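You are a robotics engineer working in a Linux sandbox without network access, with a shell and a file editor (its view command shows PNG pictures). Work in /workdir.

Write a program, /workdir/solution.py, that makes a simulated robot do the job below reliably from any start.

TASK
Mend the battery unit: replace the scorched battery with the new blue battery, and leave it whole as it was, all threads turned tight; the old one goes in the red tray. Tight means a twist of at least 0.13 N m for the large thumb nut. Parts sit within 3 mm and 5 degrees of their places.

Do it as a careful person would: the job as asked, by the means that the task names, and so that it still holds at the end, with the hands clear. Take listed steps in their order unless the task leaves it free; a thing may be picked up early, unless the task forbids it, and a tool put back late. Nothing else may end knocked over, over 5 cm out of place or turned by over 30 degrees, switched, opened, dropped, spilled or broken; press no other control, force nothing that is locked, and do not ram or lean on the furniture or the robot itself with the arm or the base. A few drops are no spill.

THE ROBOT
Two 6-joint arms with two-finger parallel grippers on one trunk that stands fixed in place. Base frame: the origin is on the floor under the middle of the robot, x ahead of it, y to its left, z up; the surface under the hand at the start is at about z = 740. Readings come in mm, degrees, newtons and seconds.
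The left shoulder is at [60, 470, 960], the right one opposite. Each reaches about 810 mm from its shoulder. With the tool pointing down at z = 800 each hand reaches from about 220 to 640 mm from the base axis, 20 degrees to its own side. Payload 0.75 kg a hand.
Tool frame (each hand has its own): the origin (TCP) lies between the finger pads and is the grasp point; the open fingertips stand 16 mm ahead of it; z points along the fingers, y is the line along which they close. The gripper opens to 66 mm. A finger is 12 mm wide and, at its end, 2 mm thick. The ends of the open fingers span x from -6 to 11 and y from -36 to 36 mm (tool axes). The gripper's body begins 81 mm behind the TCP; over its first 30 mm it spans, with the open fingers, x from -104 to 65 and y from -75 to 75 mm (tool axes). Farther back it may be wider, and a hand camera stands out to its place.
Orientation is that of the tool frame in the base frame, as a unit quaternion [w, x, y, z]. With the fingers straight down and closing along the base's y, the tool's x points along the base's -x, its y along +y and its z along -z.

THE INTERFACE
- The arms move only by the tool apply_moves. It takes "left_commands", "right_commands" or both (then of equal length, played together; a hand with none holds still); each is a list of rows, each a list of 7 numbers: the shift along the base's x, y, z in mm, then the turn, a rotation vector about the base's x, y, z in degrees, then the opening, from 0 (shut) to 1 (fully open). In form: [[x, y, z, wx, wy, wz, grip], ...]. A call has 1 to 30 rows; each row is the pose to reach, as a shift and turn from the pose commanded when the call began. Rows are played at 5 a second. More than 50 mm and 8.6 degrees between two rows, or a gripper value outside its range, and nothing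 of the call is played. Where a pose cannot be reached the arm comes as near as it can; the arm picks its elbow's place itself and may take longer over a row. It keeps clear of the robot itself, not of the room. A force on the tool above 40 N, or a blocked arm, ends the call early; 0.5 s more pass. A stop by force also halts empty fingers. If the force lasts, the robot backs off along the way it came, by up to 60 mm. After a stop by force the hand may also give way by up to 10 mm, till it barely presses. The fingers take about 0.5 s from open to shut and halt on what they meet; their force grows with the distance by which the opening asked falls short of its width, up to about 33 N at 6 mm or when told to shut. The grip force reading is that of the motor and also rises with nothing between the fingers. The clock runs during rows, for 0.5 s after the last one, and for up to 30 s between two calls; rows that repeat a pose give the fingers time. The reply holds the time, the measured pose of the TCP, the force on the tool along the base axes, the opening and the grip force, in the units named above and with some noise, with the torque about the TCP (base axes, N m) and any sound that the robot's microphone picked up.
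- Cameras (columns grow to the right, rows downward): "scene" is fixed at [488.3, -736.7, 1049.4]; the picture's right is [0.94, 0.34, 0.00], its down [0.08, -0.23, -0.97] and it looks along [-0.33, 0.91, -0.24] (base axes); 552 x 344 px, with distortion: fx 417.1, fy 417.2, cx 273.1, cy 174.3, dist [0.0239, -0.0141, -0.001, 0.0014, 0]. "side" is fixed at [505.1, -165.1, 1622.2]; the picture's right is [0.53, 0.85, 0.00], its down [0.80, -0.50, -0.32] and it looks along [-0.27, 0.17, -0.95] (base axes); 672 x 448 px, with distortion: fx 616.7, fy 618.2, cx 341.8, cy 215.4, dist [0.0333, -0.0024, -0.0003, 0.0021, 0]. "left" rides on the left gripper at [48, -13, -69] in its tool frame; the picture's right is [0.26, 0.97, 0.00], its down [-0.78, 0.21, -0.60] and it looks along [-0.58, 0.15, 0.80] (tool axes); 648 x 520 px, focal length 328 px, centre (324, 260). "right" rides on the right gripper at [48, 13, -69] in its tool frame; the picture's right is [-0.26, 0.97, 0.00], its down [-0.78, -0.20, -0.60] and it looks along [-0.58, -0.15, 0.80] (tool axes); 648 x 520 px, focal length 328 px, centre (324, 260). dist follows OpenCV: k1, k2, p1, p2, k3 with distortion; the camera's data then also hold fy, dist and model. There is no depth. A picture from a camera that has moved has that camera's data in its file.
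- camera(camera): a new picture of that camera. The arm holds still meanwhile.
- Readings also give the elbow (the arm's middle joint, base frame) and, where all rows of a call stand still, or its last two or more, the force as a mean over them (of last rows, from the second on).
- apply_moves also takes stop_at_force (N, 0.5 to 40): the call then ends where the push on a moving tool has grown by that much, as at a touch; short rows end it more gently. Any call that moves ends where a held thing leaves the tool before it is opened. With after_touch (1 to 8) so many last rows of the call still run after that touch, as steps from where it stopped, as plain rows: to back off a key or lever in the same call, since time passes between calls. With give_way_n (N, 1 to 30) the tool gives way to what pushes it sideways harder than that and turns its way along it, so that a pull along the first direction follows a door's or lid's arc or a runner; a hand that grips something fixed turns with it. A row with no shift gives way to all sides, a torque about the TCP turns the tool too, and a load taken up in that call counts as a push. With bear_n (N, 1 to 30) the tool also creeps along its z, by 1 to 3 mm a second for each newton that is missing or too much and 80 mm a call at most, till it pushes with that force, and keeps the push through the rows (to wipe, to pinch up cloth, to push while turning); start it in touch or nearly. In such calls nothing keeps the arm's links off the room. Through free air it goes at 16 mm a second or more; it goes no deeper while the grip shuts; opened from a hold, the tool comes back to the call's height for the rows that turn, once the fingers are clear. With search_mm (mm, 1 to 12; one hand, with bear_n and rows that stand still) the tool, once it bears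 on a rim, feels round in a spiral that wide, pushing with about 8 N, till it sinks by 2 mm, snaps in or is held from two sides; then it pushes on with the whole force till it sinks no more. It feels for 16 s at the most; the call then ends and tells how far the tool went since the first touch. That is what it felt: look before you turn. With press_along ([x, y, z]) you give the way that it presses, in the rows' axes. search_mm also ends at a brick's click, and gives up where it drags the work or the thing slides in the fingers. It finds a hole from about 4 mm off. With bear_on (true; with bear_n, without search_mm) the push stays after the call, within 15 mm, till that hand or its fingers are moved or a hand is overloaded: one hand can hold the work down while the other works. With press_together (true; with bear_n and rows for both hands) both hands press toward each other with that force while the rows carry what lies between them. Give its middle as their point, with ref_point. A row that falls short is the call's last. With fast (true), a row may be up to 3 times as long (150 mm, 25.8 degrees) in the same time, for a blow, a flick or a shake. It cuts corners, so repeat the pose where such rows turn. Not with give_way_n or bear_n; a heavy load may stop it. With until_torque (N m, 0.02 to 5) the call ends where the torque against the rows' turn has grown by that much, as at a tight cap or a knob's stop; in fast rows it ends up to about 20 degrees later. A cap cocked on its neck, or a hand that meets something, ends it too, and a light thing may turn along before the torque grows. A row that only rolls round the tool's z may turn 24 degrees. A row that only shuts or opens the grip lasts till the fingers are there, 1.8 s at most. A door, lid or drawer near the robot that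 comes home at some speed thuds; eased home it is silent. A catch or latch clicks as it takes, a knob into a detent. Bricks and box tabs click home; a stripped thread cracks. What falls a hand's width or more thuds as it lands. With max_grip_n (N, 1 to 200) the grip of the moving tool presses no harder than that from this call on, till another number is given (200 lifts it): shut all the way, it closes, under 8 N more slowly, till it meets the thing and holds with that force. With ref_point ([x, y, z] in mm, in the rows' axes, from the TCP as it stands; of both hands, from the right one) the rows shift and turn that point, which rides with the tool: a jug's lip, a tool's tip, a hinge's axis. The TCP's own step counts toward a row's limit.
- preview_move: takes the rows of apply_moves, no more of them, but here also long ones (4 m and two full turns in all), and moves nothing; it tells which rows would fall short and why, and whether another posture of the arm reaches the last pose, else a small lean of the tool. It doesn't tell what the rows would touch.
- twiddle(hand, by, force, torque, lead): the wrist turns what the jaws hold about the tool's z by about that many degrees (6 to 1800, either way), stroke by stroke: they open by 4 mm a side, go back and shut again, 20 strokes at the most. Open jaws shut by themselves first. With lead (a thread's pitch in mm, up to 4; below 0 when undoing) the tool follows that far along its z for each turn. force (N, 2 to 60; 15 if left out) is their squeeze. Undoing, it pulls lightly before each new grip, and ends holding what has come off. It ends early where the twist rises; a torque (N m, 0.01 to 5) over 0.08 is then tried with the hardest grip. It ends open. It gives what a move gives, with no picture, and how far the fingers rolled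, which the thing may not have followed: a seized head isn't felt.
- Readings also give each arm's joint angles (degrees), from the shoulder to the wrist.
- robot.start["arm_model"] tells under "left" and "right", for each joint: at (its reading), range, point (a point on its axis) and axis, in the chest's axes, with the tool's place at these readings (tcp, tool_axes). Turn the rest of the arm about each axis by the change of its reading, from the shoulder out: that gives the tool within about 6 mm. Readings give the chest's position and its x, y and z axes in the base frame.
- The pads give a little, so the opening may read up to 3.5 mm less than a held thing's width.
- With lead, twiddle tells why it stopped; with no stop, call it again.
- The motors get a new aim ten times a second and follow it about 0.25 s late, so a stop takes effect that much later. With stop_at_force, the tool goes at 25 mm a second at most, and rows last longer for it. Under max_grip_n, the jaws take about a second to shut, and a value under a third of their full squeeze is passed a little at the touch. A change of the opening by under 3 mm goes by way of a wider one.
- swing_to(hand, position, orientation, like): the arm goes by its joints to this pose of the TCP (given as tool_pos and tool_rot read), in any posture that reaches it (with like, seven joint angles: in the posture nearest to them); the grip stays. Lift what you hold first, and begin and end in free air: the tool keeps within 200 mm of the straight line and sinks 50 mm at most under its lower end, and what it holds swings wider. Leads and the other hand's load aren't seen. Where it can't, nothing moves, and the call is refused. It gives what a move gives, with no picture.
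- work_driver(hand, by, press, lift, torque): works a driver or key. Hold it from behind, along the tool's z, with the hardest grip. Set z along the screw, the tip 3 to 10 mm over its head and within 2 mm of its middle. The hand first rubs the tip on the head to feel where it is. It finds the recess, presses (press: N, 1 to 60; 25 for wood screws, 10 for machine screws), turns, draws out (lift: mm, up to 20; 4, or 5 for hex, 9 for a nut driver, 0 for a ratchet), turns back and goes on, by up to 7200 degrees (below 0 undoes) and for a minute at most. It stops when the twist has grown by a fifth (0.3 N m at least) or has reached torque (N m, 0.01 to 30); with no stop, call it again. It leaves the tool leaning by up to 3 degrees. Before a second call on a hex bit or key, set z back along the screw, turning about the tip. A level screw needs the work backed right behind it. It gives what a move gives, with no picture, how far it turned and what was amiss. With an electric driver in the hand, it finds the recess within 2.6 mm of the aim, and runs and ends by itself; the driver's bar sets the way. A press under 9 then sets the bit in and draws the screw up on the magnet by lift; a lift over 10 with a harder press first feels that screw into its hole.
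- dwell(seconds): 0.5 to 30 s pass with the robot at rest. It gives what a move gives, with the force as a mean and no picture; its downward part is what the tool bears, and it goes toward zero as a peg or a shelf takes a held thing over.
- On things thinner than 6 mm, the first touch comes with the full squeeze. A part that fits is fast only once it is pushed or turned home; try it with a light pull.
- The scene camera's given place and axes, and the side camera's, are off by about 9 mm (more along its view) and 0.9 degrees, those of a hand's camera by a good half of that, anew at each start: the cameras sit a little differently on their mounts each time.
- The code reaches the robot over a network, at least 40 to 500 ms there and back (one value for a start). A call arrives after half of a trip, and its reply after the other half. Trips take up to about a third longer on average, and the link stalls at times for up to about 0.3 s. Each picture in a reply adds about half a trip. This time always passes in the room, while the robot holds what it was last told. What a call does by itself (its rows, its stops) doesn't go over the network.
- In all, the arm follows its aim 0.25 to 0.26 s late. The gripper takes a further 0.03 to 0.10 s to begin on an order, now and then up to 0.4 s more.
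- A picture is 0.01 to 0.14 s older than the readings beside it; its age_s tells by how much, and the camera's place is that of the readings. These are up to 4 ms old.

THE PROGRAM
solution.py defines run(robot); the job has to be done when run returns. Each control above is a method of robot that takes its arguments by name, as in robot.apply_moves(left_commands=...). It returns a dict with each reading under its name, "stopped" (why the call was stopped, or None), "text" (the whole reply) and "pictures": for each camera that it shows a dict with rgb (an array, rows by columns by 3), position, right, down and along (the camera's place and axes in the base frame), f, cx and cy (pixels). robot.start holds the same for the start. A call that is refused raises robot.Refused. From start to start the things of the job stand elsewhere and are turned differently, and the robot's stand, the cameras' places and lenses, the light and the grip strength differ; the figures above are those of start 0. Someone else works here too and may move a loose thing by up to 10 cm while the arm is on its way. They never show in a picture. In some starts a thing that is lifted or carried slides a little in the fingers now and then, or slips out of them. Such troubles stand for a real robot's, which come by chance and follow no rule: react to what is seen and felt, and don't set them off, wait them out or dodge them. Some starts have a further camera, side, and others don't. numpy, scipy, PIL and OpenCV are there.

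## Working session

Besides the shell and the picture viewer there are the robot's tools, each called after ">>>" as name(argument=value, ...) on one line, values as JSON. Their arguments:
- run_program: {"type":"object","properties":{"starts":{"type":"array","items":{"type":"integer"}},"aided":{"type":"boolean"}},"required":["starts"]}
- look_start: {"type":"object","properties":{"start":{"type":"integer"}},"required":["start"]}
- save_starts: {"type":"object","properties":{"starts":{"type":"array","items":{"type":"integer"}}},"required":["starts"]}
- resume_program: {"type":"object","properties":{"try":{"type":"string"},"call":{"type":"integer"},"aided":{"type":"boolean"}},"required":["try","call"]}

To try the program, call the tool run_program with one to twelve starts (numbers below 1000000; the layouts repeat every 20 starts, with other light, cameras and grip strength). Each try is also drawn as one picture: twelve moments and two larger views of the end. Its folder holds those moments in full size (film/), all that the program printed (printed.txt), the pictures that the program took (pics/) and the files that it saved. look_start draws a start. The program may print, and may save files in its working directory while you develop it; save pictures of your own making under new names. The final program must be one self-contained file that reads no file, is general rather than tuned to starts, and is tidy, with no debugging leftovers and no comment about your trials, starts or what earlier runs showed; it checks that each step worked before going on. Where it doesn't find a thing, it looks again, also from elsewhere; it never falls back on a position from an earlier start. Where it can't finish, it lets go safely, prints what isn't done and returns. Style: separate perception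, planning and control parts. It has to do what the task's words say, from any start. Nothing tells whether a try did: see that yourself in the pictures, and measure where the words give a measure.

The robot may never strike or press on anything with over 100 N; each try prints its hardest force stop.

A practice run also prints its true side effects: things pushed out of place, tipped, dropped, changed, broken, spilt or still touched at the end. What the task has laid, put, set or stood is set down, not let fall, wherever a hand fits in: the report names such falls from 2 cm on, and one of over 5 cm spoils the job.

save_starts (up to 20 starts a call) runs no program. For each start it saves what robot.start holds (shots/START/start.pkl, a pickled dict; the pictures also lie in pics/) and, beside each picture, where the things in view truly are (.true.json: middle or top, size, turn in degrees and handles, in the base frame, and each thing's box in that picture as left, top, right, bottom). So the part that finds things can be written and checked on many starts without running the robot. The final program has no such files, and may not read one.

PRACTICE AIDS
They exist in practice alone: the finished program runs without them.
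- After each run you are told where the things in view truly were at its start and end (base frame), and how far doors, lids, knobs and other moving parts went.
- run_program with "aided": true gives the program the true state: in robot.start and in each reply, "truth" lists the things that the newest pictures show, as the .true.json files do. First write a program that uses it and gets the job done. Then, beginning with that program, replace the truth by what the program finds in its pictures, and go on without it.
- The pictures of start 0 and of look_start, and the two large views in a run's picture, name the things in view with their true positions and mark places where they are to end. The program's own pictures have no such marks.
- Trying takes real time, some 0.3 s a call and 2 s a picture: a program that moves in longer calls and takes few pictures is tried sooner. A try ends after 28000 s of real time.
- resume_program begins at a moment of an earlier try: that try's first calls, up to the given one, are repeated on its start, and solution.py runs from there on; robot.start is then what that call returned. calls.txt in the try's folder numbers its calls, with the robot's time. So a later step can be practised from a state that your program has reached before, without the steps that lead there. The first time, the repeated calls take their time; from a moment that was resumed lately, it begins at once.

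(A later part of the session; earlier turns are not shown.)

View /workdir/view/all_left.jpg

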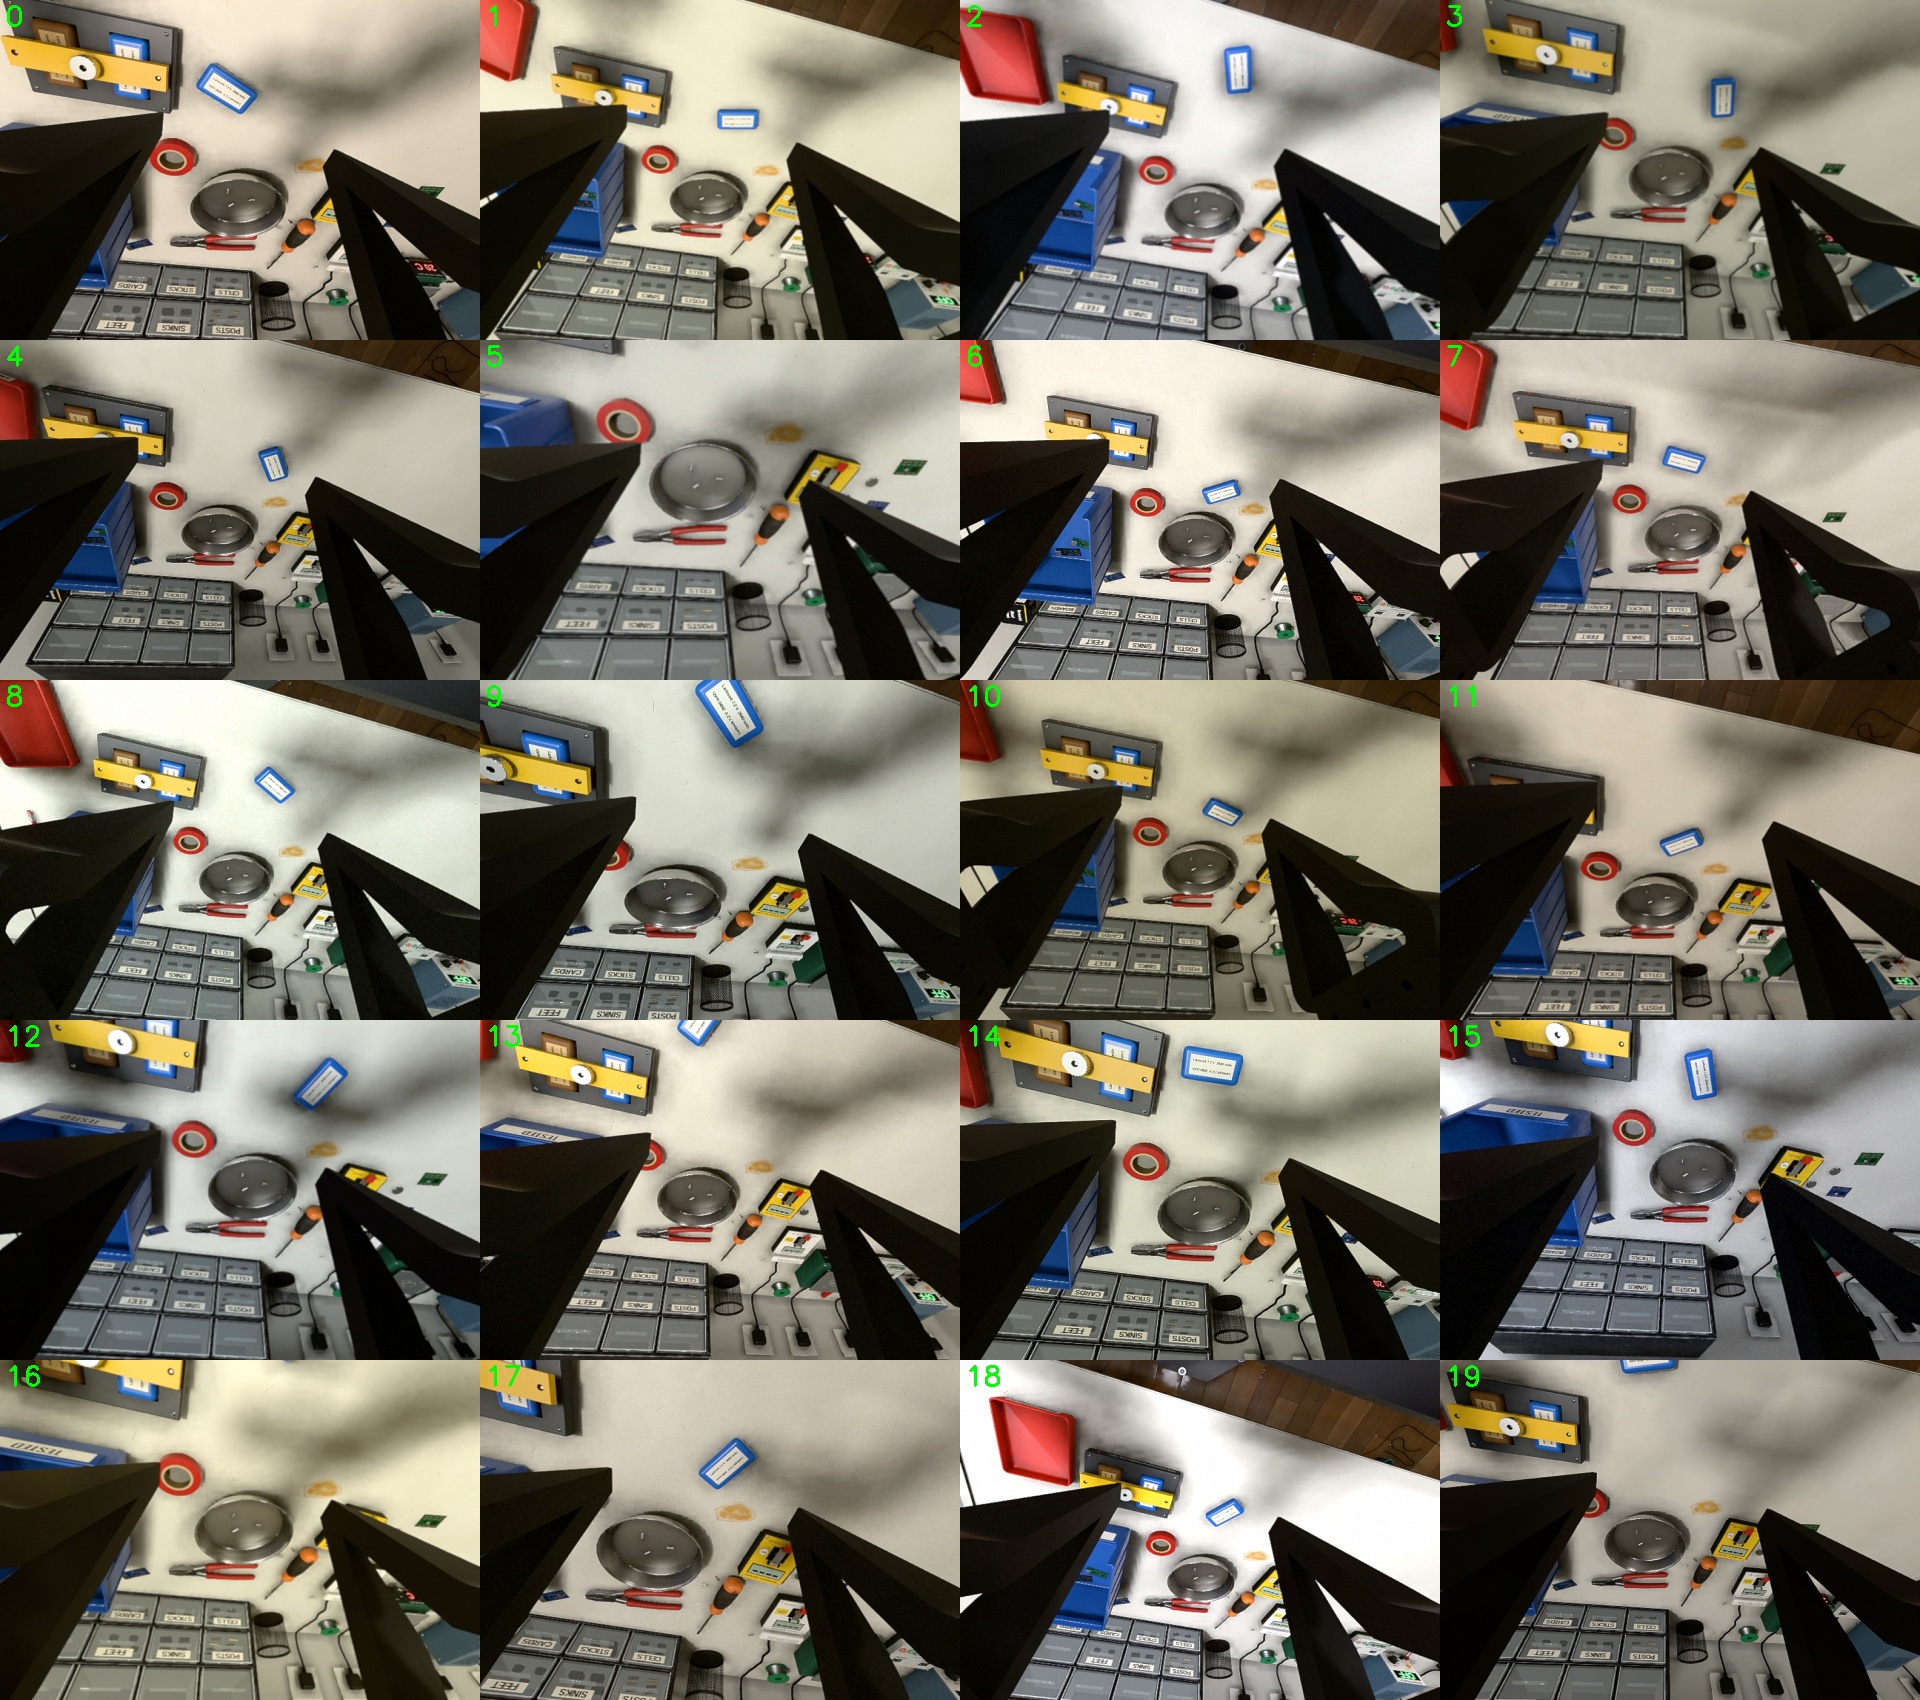

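View /workdir/view/all_side.jpg

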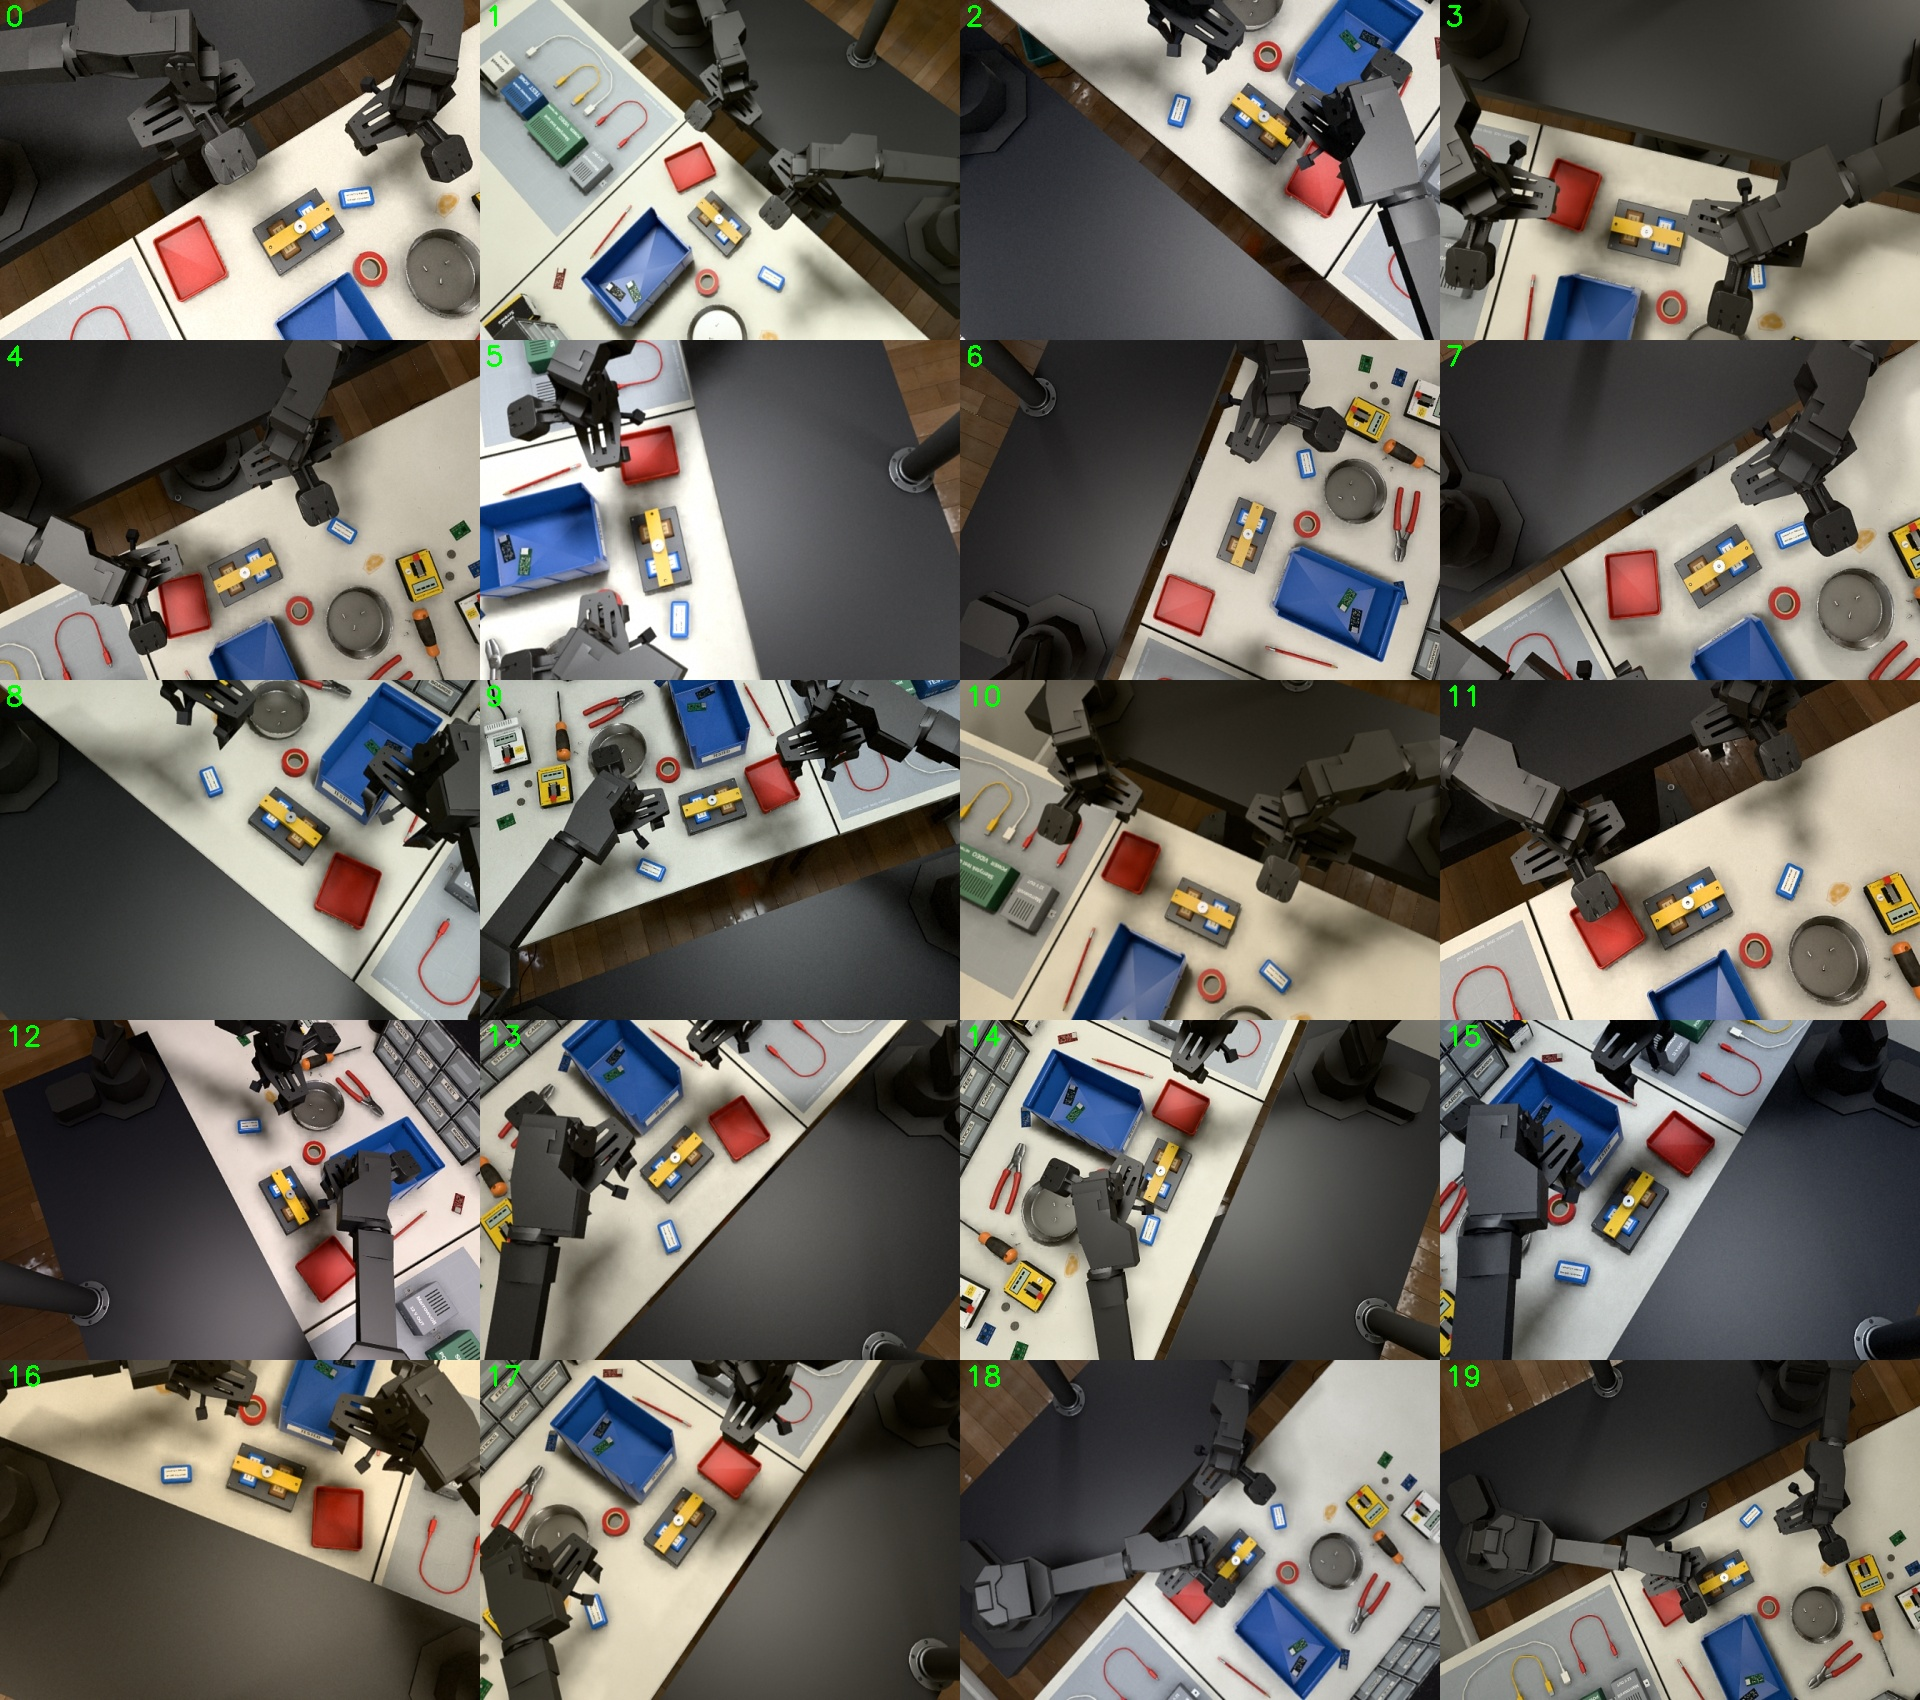

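View /workdir/view/all_scene.jpg

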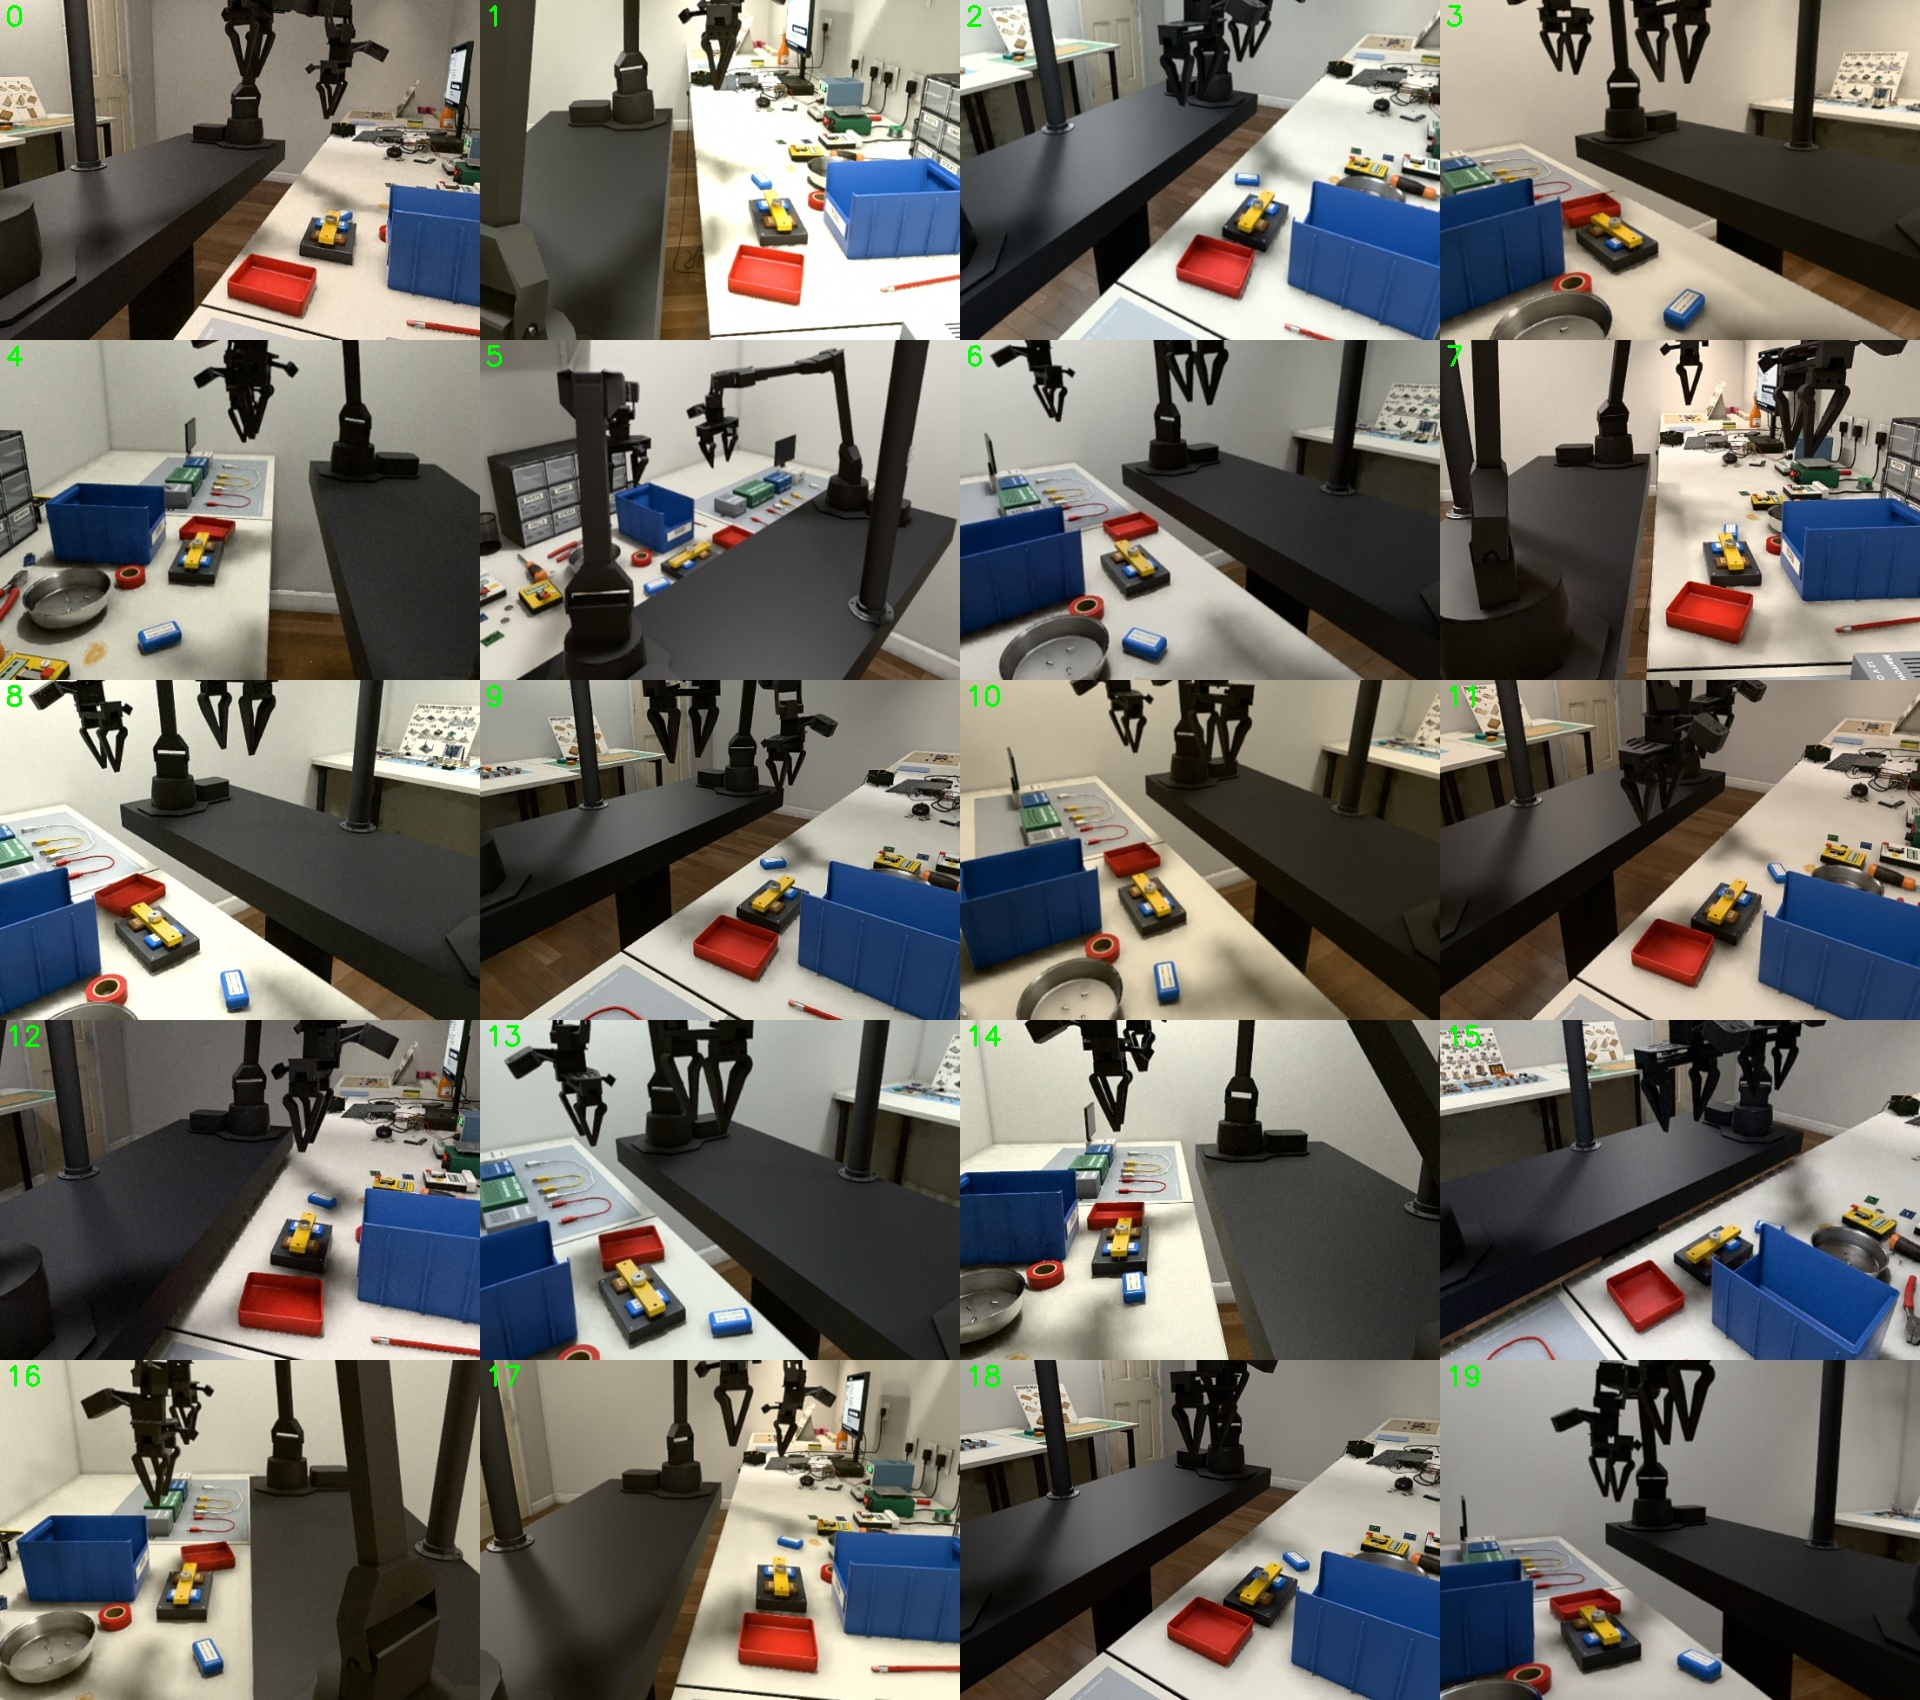

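View /workdir/view/all_right.jpg

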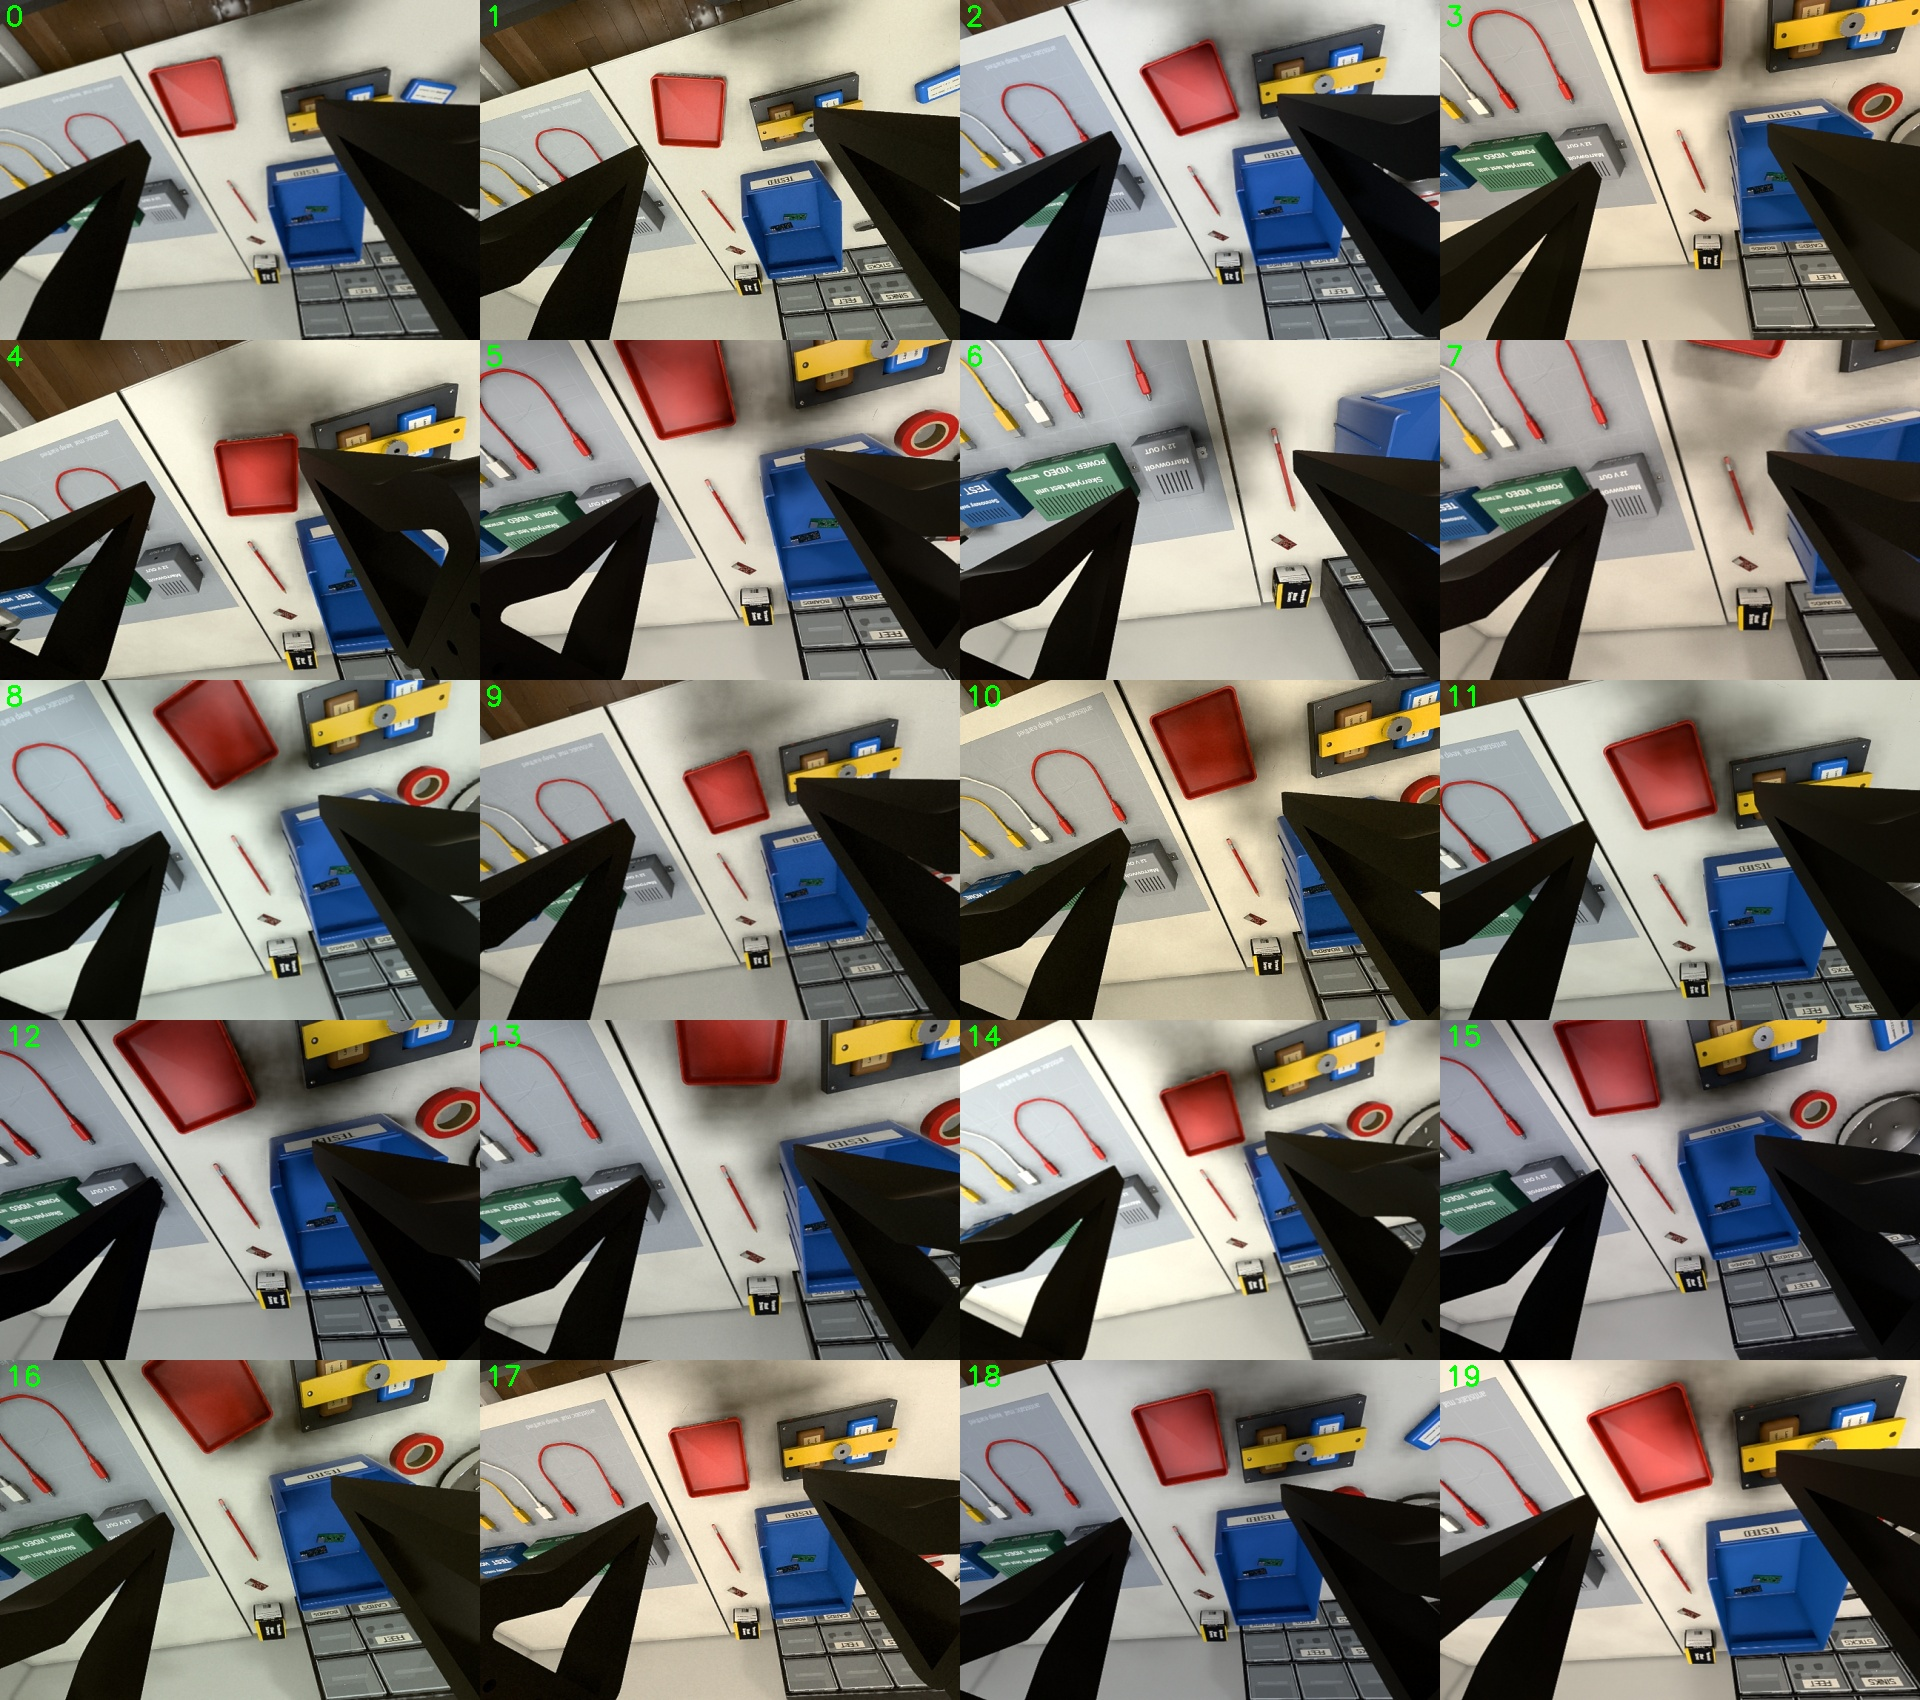

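```bash
cd /workdir; cat > solution.py <<'E'
import numpy as np, pickle, os, sys
from scipy.spatial.transform import Rotation as Rot
LOG=[]
def Rq(q): return Rot.from_quat([q[1],q[2],q[3],q[0]])
DOWN=Rot.from_matrix(np.diag([-1.,1,-1]))
def run(robot):
    print(os.getcwd(), os.listdir('.'), os.path.exists('/workdir/tools'), sys.version, os.cpu_count())
    print([m for m in dir(robot) if not m.startswith('_')])
    st={'r':robot.start}
    grip={'left':1.,'right':1.}
    def pose(h): return np.array(st['r'][h+'_tool_pos']), Rq(st['r'][h+'_tool_rot'])
    def go(h,p,R,g=None,step=30):
        p0,R0=pose(h); d=np.array(p)-p0; w=np.degrees((R*R0.inv()).as_rotvec())
        if g is not None: grip[h]=g
        n=int(max(1,np.ceil(np.linalg.norm(d)/step),np.ceil(np.linalg.norm(w)/7)))
        rows=[[*(d*k/n),*(w*k/n),grip[h]] for k in range(1,n+1)]
        rows+= [rows[-1]]*2
        r=robot.apply_moves(**{h+'_commands':[[float(x) for x in q] for q in rows]}); st['r']=r
        p1,R1=pose(h)
        print(h,'t',r['time_s'],'err',np.round(p1-p,1),np.round(np.degrees((R1*R.inv()).as_rotvec()),1),'F',r[h+'_wrist_force'],r[h+'_ft_torque'],r['stopped'],list(r.get('pictures',{})), r[h+'_finger_gap'])
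        return r
    def shot(h,tag):
        r=robot.camera(camera=h); LOG.append((tag,h,r)); return r
    T={t['name']:t for t in robot.start['truth'] if 'centre' in t}
    c=np.array(T['large thumb nut']['centre'])
    r=go('right',[300,-300,1000],DOWN); print(r['text'])
    for z in (150,90,45):
        for i in range(2): go('left',c+[0,0,z],DOWN)
        r=shot('left',f'z{z}')
    print(r['text']); print(r.keys())
    for g in (0.5,0.0):
        go('left',c+[0,0,45],DOWN,g); shot('left',f'g{g}')
    R=Rot.from_euler('z',-90,degrees=True)*DOWN
    go('left',c+[0,0,70],DOWN,1.0)
    for i in range(2): go('left',c+[0,0,60],R)
    shot('left','yaw-90')
    for i in range(2): go('left',c+[-30,0,70],DOWN)
    for d in ([1,0,0],[1,0,0],[1,0,0],[-1,0,0],[-1,0,0],[-1,0,0],[0,1,0],[0,1,0],[0,1,0],[0,-1,0],[0,-1,0],[0,-1,0],[0,0,1],[0,0,1],[0,0,1],[0,0,-1],[0,0,-1],[0,0,-1]):
        p0,_=pose('left')
        st['r']=robot.apply_moves(left_commands=[[*d,0,0,0,1.]]*2)
        print(d,np.round(pose('left')[0]-p0,1), st['r']['left_wrist_force'])
    R=Rot.from_euler('y',-30,degrees=True)*DOWN
    for i in range(2): go('left',c+[-75,0,25],R)
    shot('left','side')
    R=Rot.from_euler('y',25,degrees=True)*DOWN
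    go('left',c+[0,0,80],DOWN)
    go('left',c+[0,0,60],R)
    shot('left','top')
    pickle.dump(LOG,open('log.pkl','wb'))
E
```

```text
(no output)
```

>>> run_program(starts=[0], aided=true)

```text
start 0: the program ran to its end; ended at 56 s after 44 calls; force stops 0; side effects: none; picture: runs/002_start0/film.png
truly, at the start (base frame, mm): blue battery middle [415.0, 44.0, 763.0], turned -90.0 degrees; blue battery middle [423.0, 148.0, 749.0], turned -24.0 degrees; yellow clamp bar middle [415.0, 10.0, 778.0], turned -90.0 degrees; large thumb nut middle [415.0, 10.0, 789.0], turned -90.0 degrees; scorched battery middle [415.0, -24.0, 763.0], turned -90.0 degrees; red tray top [347.0, -196.0, 744.0], turned -94.0 degrees; battery unit case middle [415.0, 10.0, 765.0], turned -90.0 degrees; insulating tape middle [545.0, 90.0, 749.0], turned -90.0 degrees; small screw middle [599.0, 179.0, 756.0], turned 70.0 degrees; small screw middle [611.0, 222.0, 756.0], turned -24.0 degrees; steel parts dish middle [620.0, 200.0, 761.0], turned -90.0 degrees; small screw middle [631.0, 190.0, 756.0], turned 23.0 degrees; red tray middle [347.0, -196.0, 753.0], turned -94.0 degrees; tester's TEST key middle [574.0, 357.0, 764.0], slid to -0.0 (shut 0.0, open 2.0); cell tester's contact clip middle [565.0, 383.0, 770.0], turned to -0.0 degrees (shut 0.0, open 100.0); cell tester middle [595.0, 380.0, 754.0], turned -96.0 degrees
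truly, at the end (base frame, mm): blue battery middle [415.0, 44.0, 763.0], turned -90.0 degrees; blue battery middle [423.0, 148.0, 749.0], turned -24.0 degrees; yellow clamp bar middle [415.0, 10.0, 778.0], turned -90.0 degrees; large thumb nut middle [415.0, 10.0, 789.0], turned -90.0 degrees; scorched battery middle [415.0, -24.0, 763.0], turned -90.0 degrees; red tray top [347.0, -196.0, 744.0], turned -94.0 degrees; battery unit case middle [415.0, 10.0, 765.0], turned -90.0 degrees; insulating tape middle [545.0, 90.0, 749.0], turned -90.0 degrees; red tray middle [347.0, -196.0, 753.0], turned -94.0 degrees; parts bin middle [640.0, -50.0, 802.0], turned -90.0 degrees; small screw middle [599.0, 179.0, 756.0], turned 70.0 degrees; red lead middle [365.0, -410.0, 743.0]; red plug middle [451.0, -360.0, 746.0], turned -90.0 degrees; steel parts dish middle [620.0, 200.0, 761.0], turned -90.0 degrees; small screw middle [631.0, 190.0, 756.0], turned 23.0 degrees; used adapter board middle [695.0, -35.0, 748.0], turned -104.0 degrees
truly, parts that move: tester's TEST key slides from 0 (shut) to 2 (open) mm: -0 at the start, -0 to -0 on the way, -0 at the end; cell tester's contact clip turns from 0 (shut) to 100 (open) degrees: -0 at the start, -0 to -0 on the way, -0 at the end
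[ 0.1 -0.3  0.1] F [-2.2, 3.4, 0.5] [-0.25, -0.18, -0.01] None [] 65.9
left t 7.9 err [ -1.2   1.1 -14.7] [1.3 0.6 0. ] F [16.8, -22.8, -0.8] [0.3, 0.1, 0.02] None [] 65.9
left t 9.2 err [-1.3 -1.7 -0.2] [-0.2  0.2  0.1] F [15.1, -20.5, -0.1] [0.17, 0.03, 0.01] None [] 65.9
left t 11.1 err [-0.6  0.3  6.1] [-0.8 -0.3  0. ] F [10.3, -14.0, 0.3] [0.18, 0.29, 0.05] None [] 65.9
left t 12.4 err [0.2 0.1 7.7] [-0.3 -0.2  0. ] F [-13.5, 17.5, -1.2] [-0.34, -0.13, 0.01] None [] 65.9
taken
dict_keys(['stopped', 'text', 'taken', 'truth', 'pictures'])
left t 14.1 err [ 0.9 -0.4  3.1] [-0.3 -0.3  0. ] F [-0.3, 2.0, 2.7] [0.18, 0.26, 0.03] None [] 33.1
left t 15.8 err [0.6 0.6 0.1] [ 0.  -0.2  0. ] F [-5.4, 5.1, 1.1] [-0.1, 0.02, -0.02] None [] 0.0
left t 17.4 err [ -1.6   2.8 -10.1] [1.1 0.9 0. ] F [8.3, -10.9, -0.7] [0.31, 0.14, 0.0] None [] 65.9
left t 21.2 err [ 0.2 -3.   9.6] [-0.4  2.5  0.3] F [-9.0, 10.1, 1.1] [0.07, -0.07, 0.0] None [] 65.9
left t 22.5 err [ -0.4   3.4 -15.3] [ 1.2  0.9 -0.3] F [17.6, -22.2, -2.4] [0.15, 0.24, 0.01] None [] 65.9
left t 26.6 err [-0.5 -1.7 -1.8] [ 4.  -0.5 -0.2] F [-0.1, -0.5, -5.5] [-0.24, -0.17, -0.02] None [] 65.9
left t 27.9 err [ 0.6 -0.8  3.5] [ 0.  -0.2  0.5] F [12.8, -19.5, -1.3] [0.32, 0.12, 0.02] None [] 65.9
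[1, 0, 0] [ 0.  -0.1  0.3] [0.5, -0.7, -3.7]
[1, 0, 0] [ 0.4 -0.2  1. ] [0.2, 0.8, -3.8]
[1, 0, 0] [1.7 0.2 0.8] [-3.9, 5.7, -4.1]
[-1, 0, 0] [ 0.1 -0.1  0.5] [-3.2, 3.7, -3.3]
[-1, 0, 0] [-0.2 -0.3  0.3] [8.8, -11.3, -0.9]
[-1, 0, 0] [0.  0.  0.2] [9.0, -12.1, -1.7]
[0, 1, 0] [-0.8  1.2 -2.7] [14.5, -18.9, -0.3]
[0, 1, 0] [-0.6  0.9 -0.3] [13.1, -18.7, -1.6]
[0, 1, 0] [-0.5  0.8 -0.6] [14.8, -19.1, -0.9]
[0, -1, 0] [0.  0.1 0.2] [12.7, -16.2, -3.2]
[0, -1, 0] [ 0.  -0.1  0.3] [5.4, -6.8, -3.1]
[0, -1, 0] [-0.3 -0.1  0.2] [5.0, -6.9, -3.2]
[0, 0, 1] [ 0.4 -0.4  1.7] [-3.1, 4.7, -5.7]
[0, 0, 1] [ 0.  -0.1  0.4] [0.1, 0.5, -4.0]
[0, 0, 1] [ 0.  -0.3  0.5] [-0.8, 1.3, -4.9]
[0, 0, -1] [ 0.1 -0.1  0.4] [1.0, -2.0, -4.0]
[0, 0, -1] [0.  0.1 0.5] [-1.5, 1.8, -3.5]
[0, 0, -1] [ 0.1 -0.1  0.3] [0.8, -0.6, -1.9]
left t 50.4 err [ 1.9 -1.6  1.1] [ 0.2 -0.2 -0.9] F [4.0, -13.2, -3.6] [0.23, 0.1, 0.23] None [] 65.9
left t 51.7 err [-0.3  2.  -0.9] [ 0.1 -0.  -0.1] F [2.1, -4.2, -5.8] [-0.28, 0.14, -0.03] None [] 65.9
left t 54.2 err [ 0.7 -0.8  9.1] [-0.7 -0.5  1.4] F [-13.2, 17.6, -1.8] [-0.15, -0.29, 0.04] None [] 65.9
left t 55.3 err [ 0.6 -1.5 19.7] [ -0.3 -18.    1.2] F [-5.8, 6.9, 0.7] [-0.17, -0.24, 0.1] None [] 65.9
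```

```bash
cd /workdir; ls -R runs | head -60; head -c 2500 runs/002_start0/printed.txt; head -20 runs/002_start0/calls.txt | cut -c1-200
```

```text
runs:
002_start0

runs/002_start0:
calls.txt
film
film.png
log.pkl
pics
printed.txt
solution.py

runs/002_start0/film:
00_0s.png
01_6s.png
02_11s.png
03_17s.png
04_23s.png
05_28s.png
06_34s.png
07_39s.png
08_45s.png
09_50s.png
10_56s.png
11_56s.png

runs/002_start0/pics:
000_left.json
000_left.png
000_right.json
000_right.png
000_scene.json
000_scene.png
000_side.json
000_side.png
005_left.json
005_left.png
008_left.json
008_left.png
012_left.json
012_left.png
014_left.json
014_left.png
016_left.json
016_left.png
022_left.json
022_left.png
050_left.json
050_left.png
053_left.json
053_left.png
/workdir/runs/002_start0 ['.link', 'solution.py', 'printed.txt', 'pics'] True 3.13.15 (main, Aug  5 2026, 12:25:43) [GCC 15.3.0] 2
['Refused', 'start']
right t 2.5 err [-2.3  3.6 -0.3] [ 0.   0.3 -0.1] F [7.0, 6.5, 2.5] [-0.23, 0.16, 0.01] None [] 65.9
time_s: 2.5
left_tool_pos: [386.3, 155.6, 978.9]
left_tool_rot: [-0.006, 0.003, 1.0, 0.005]
left_wrist_force: [-2.5, 3.2, -0.7]
left_mean force: [-3.38, 3.11, -1.26]
left_ft_torque: [-0.07, -0.06, 0.0]
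left_finger_gap: 65.9
left_gripper_force: 0.1
left_joint angles: [43.9, 20.2, 0.0, 77.9, 0.1, 82.9, 43.6]
left_elbow: [175.1, 360.0, 1221.0]
right_tool_pos: [297.7, -296.4, 999.7]
right_tool_rot: [-0.003, 0.001, 1.0, 0.0]
right_wrist_force: [7.0, 6.5, 2.5]
right_mean force: [7.21, 5.27, 1.97]
right_ft_torque: [-0.23, 0.16, 0.01]
right_finger_gap: 65.9
right_gripper_force: 0.1
right_joint angles: [36.0, -10.6, 0.0, 113.4, 0.3, 77.6, 36.0]
right_elbow: [63.0, -467.9, 1265.9]
right joints allow a turn about the tool's z of: [140.0, -210.0]
chest position: [-0.0, 0.1, 960.0]
chest axes: [[1.0, 0.0, 0.0], [0.0, 1.0, 0.0], [0.0, 0.0, 1.0]]
left t 4.4 err [ 1.   3.8 -2.1] [ 0.1  0.2 -0.2] F [-4.8, 6.7, -0.4] [-0.23, -0.01, -0.07] None [] 65.9
left t 5.8 err [-0.9  1.6  1.3] [ 0.1 -0.3  0.1] F [-2.2, 3.4, 0.5] [-0.25, -0.18, -0.01] None [] 65.9
left t 7.9 err [ -1.2   1.1 -14.7] [1.3 0.6 0. ] F [16.8, -22.8, -0.8] [0.3, 0.1, 0.02] None [] 65.9
left t 9.2 err [-1.3 -1.7 -0.2] [-0.2  0.2  0.1] F [15.1, -20.5, -0.1] [0.17, 0.03, 0.01] None [] 65.9
left t 11.1 err [-0.6  0.3  6.1] [-0.8 -0.3  0. ] F [10.3, -14.0, 0.3] [0.18, 0.29, 0.05] None [] 65.9
left t 12.4 err [0.2 0.1 7.7] [-0.3 -0.2  0. ] F [-13.5, 17.5, -1.2] [-0.34, -0.13, 0.01] None [] 65.9
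taken
dict_keys(['stopped', 'text', 'taken', 'truth', 'pictures'])
left t 14.1 err [ 0.9 -0.4  3.1] [-0.3 -0.3  0. ] F [-0.3, 2.0, 2.7] [0.18, 0.26, 0.03] None [] 33.1
left t 15.8 err [0.6 0.6 0.1] [ 0.  -0.2  0. ] F [-5.4, 5.1, 1.1] [-0.1, 0.02, -0.02] None [] 0.0
left t 17.4 err [ -1.6   2.8 -10.1] [1.1 0.9 0. ] F [8.3, -10.9, -0.7] [0.31, 0.14, 0.0] None [] 65.9
left t 21.2 err [ 0.2 -3.   9.6] [-0.4  2.5  0.3] F [-9.0, 10.1, 1.1] [0.07, -0.07, 0.0] None [] 65.9
left t 22.5 err [ -0.4   3.4 -15.3] [ 1.2  0.9 -0.3] F [17.6, -22.2, -2.4] [0.15, 0.24, 0.01] None [] 65.9
left t 26.6 err [-0.5 -1.7 -1.8] [ 4.  -0.5 -0.2] F [-0.1, -0.5, -5.5] [-0.24, -0.17, -0.02] None [] 65.9
left t 27.9 err [ 0.6 -0.8  3.5] [ 0.  -0.2  0.5] F [12.8, -19.5, -1.3] [0.32, 0.12, 0.02] None [] 65.91 2.5 s apply_moves
2 4.4 s apply_moves
3 5.8 s apply_moves
4 6.0 s camera
5 7.9 s apply_moves
6 9.2 s apply_moves
7 9.4 s camera
8 11.1 s apply_moves
9 12.4 s apply_moves
10 12.6 s camera
11 14.1 s apply_moves
12 14.3 s camera
13 15.8 s apply_moves
14 16.0 s camera
15 17.4 s apply_moves
16 21.2 s apply_moves
17 22.5 s apply_moves
18 22.7 s camera
19 26.6 s apply_moves
20 27.9 s apply_moves
```

```bash
cd /workdir; cat > tools/mont.py <<'E'
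import sys, cv2, numpy as np
def mont(ims, out, cols=3, scale=1.0):
    ims=[cv2.resize(i,None,fx=scale,fy=scale,interpolation=cv2.INTER_AREA if scale<1 else cv2.INTER_CUBIC) for i in ims]
    h=max(i.shape[0] for i in ims); w=max(i.shape[1] for i in ims)
    rows=(len(ims)+cols-1)//cols
    M=np.zeros((rows*h,cols*w,3),np.uint8)
    for k,i in enumerate(ims): M[k//cols*h:k//cols*h+i.shape[0],k%cols*w:k%cols*w+i.shape[1]]=i
    cv2.imwrite(out,M)
if __name__=='__main__':
    out,cols,scale=sys.argv[1],int(sys.argv[2]),float(sys.argv[3])
    ims=[]
    for f in sys.argv[4:]:
        i=cv2.imread(f); cv2.putText(i,f.split('/')[-1][:-4],(5,i.shape[0]-10),0,0.7,(0,255,0),2); ims.append(i)
    mont(ims,out,cols,scale)
E
P=runs/002_start0/pics; python3 tools/mont.py view/a.jpg 3 1 $P/005_left.png $P/008_left.png $P/012_left.png $P/016_left.png $P/022_left.png $P/050_left.png
```

```text
(no output)
```

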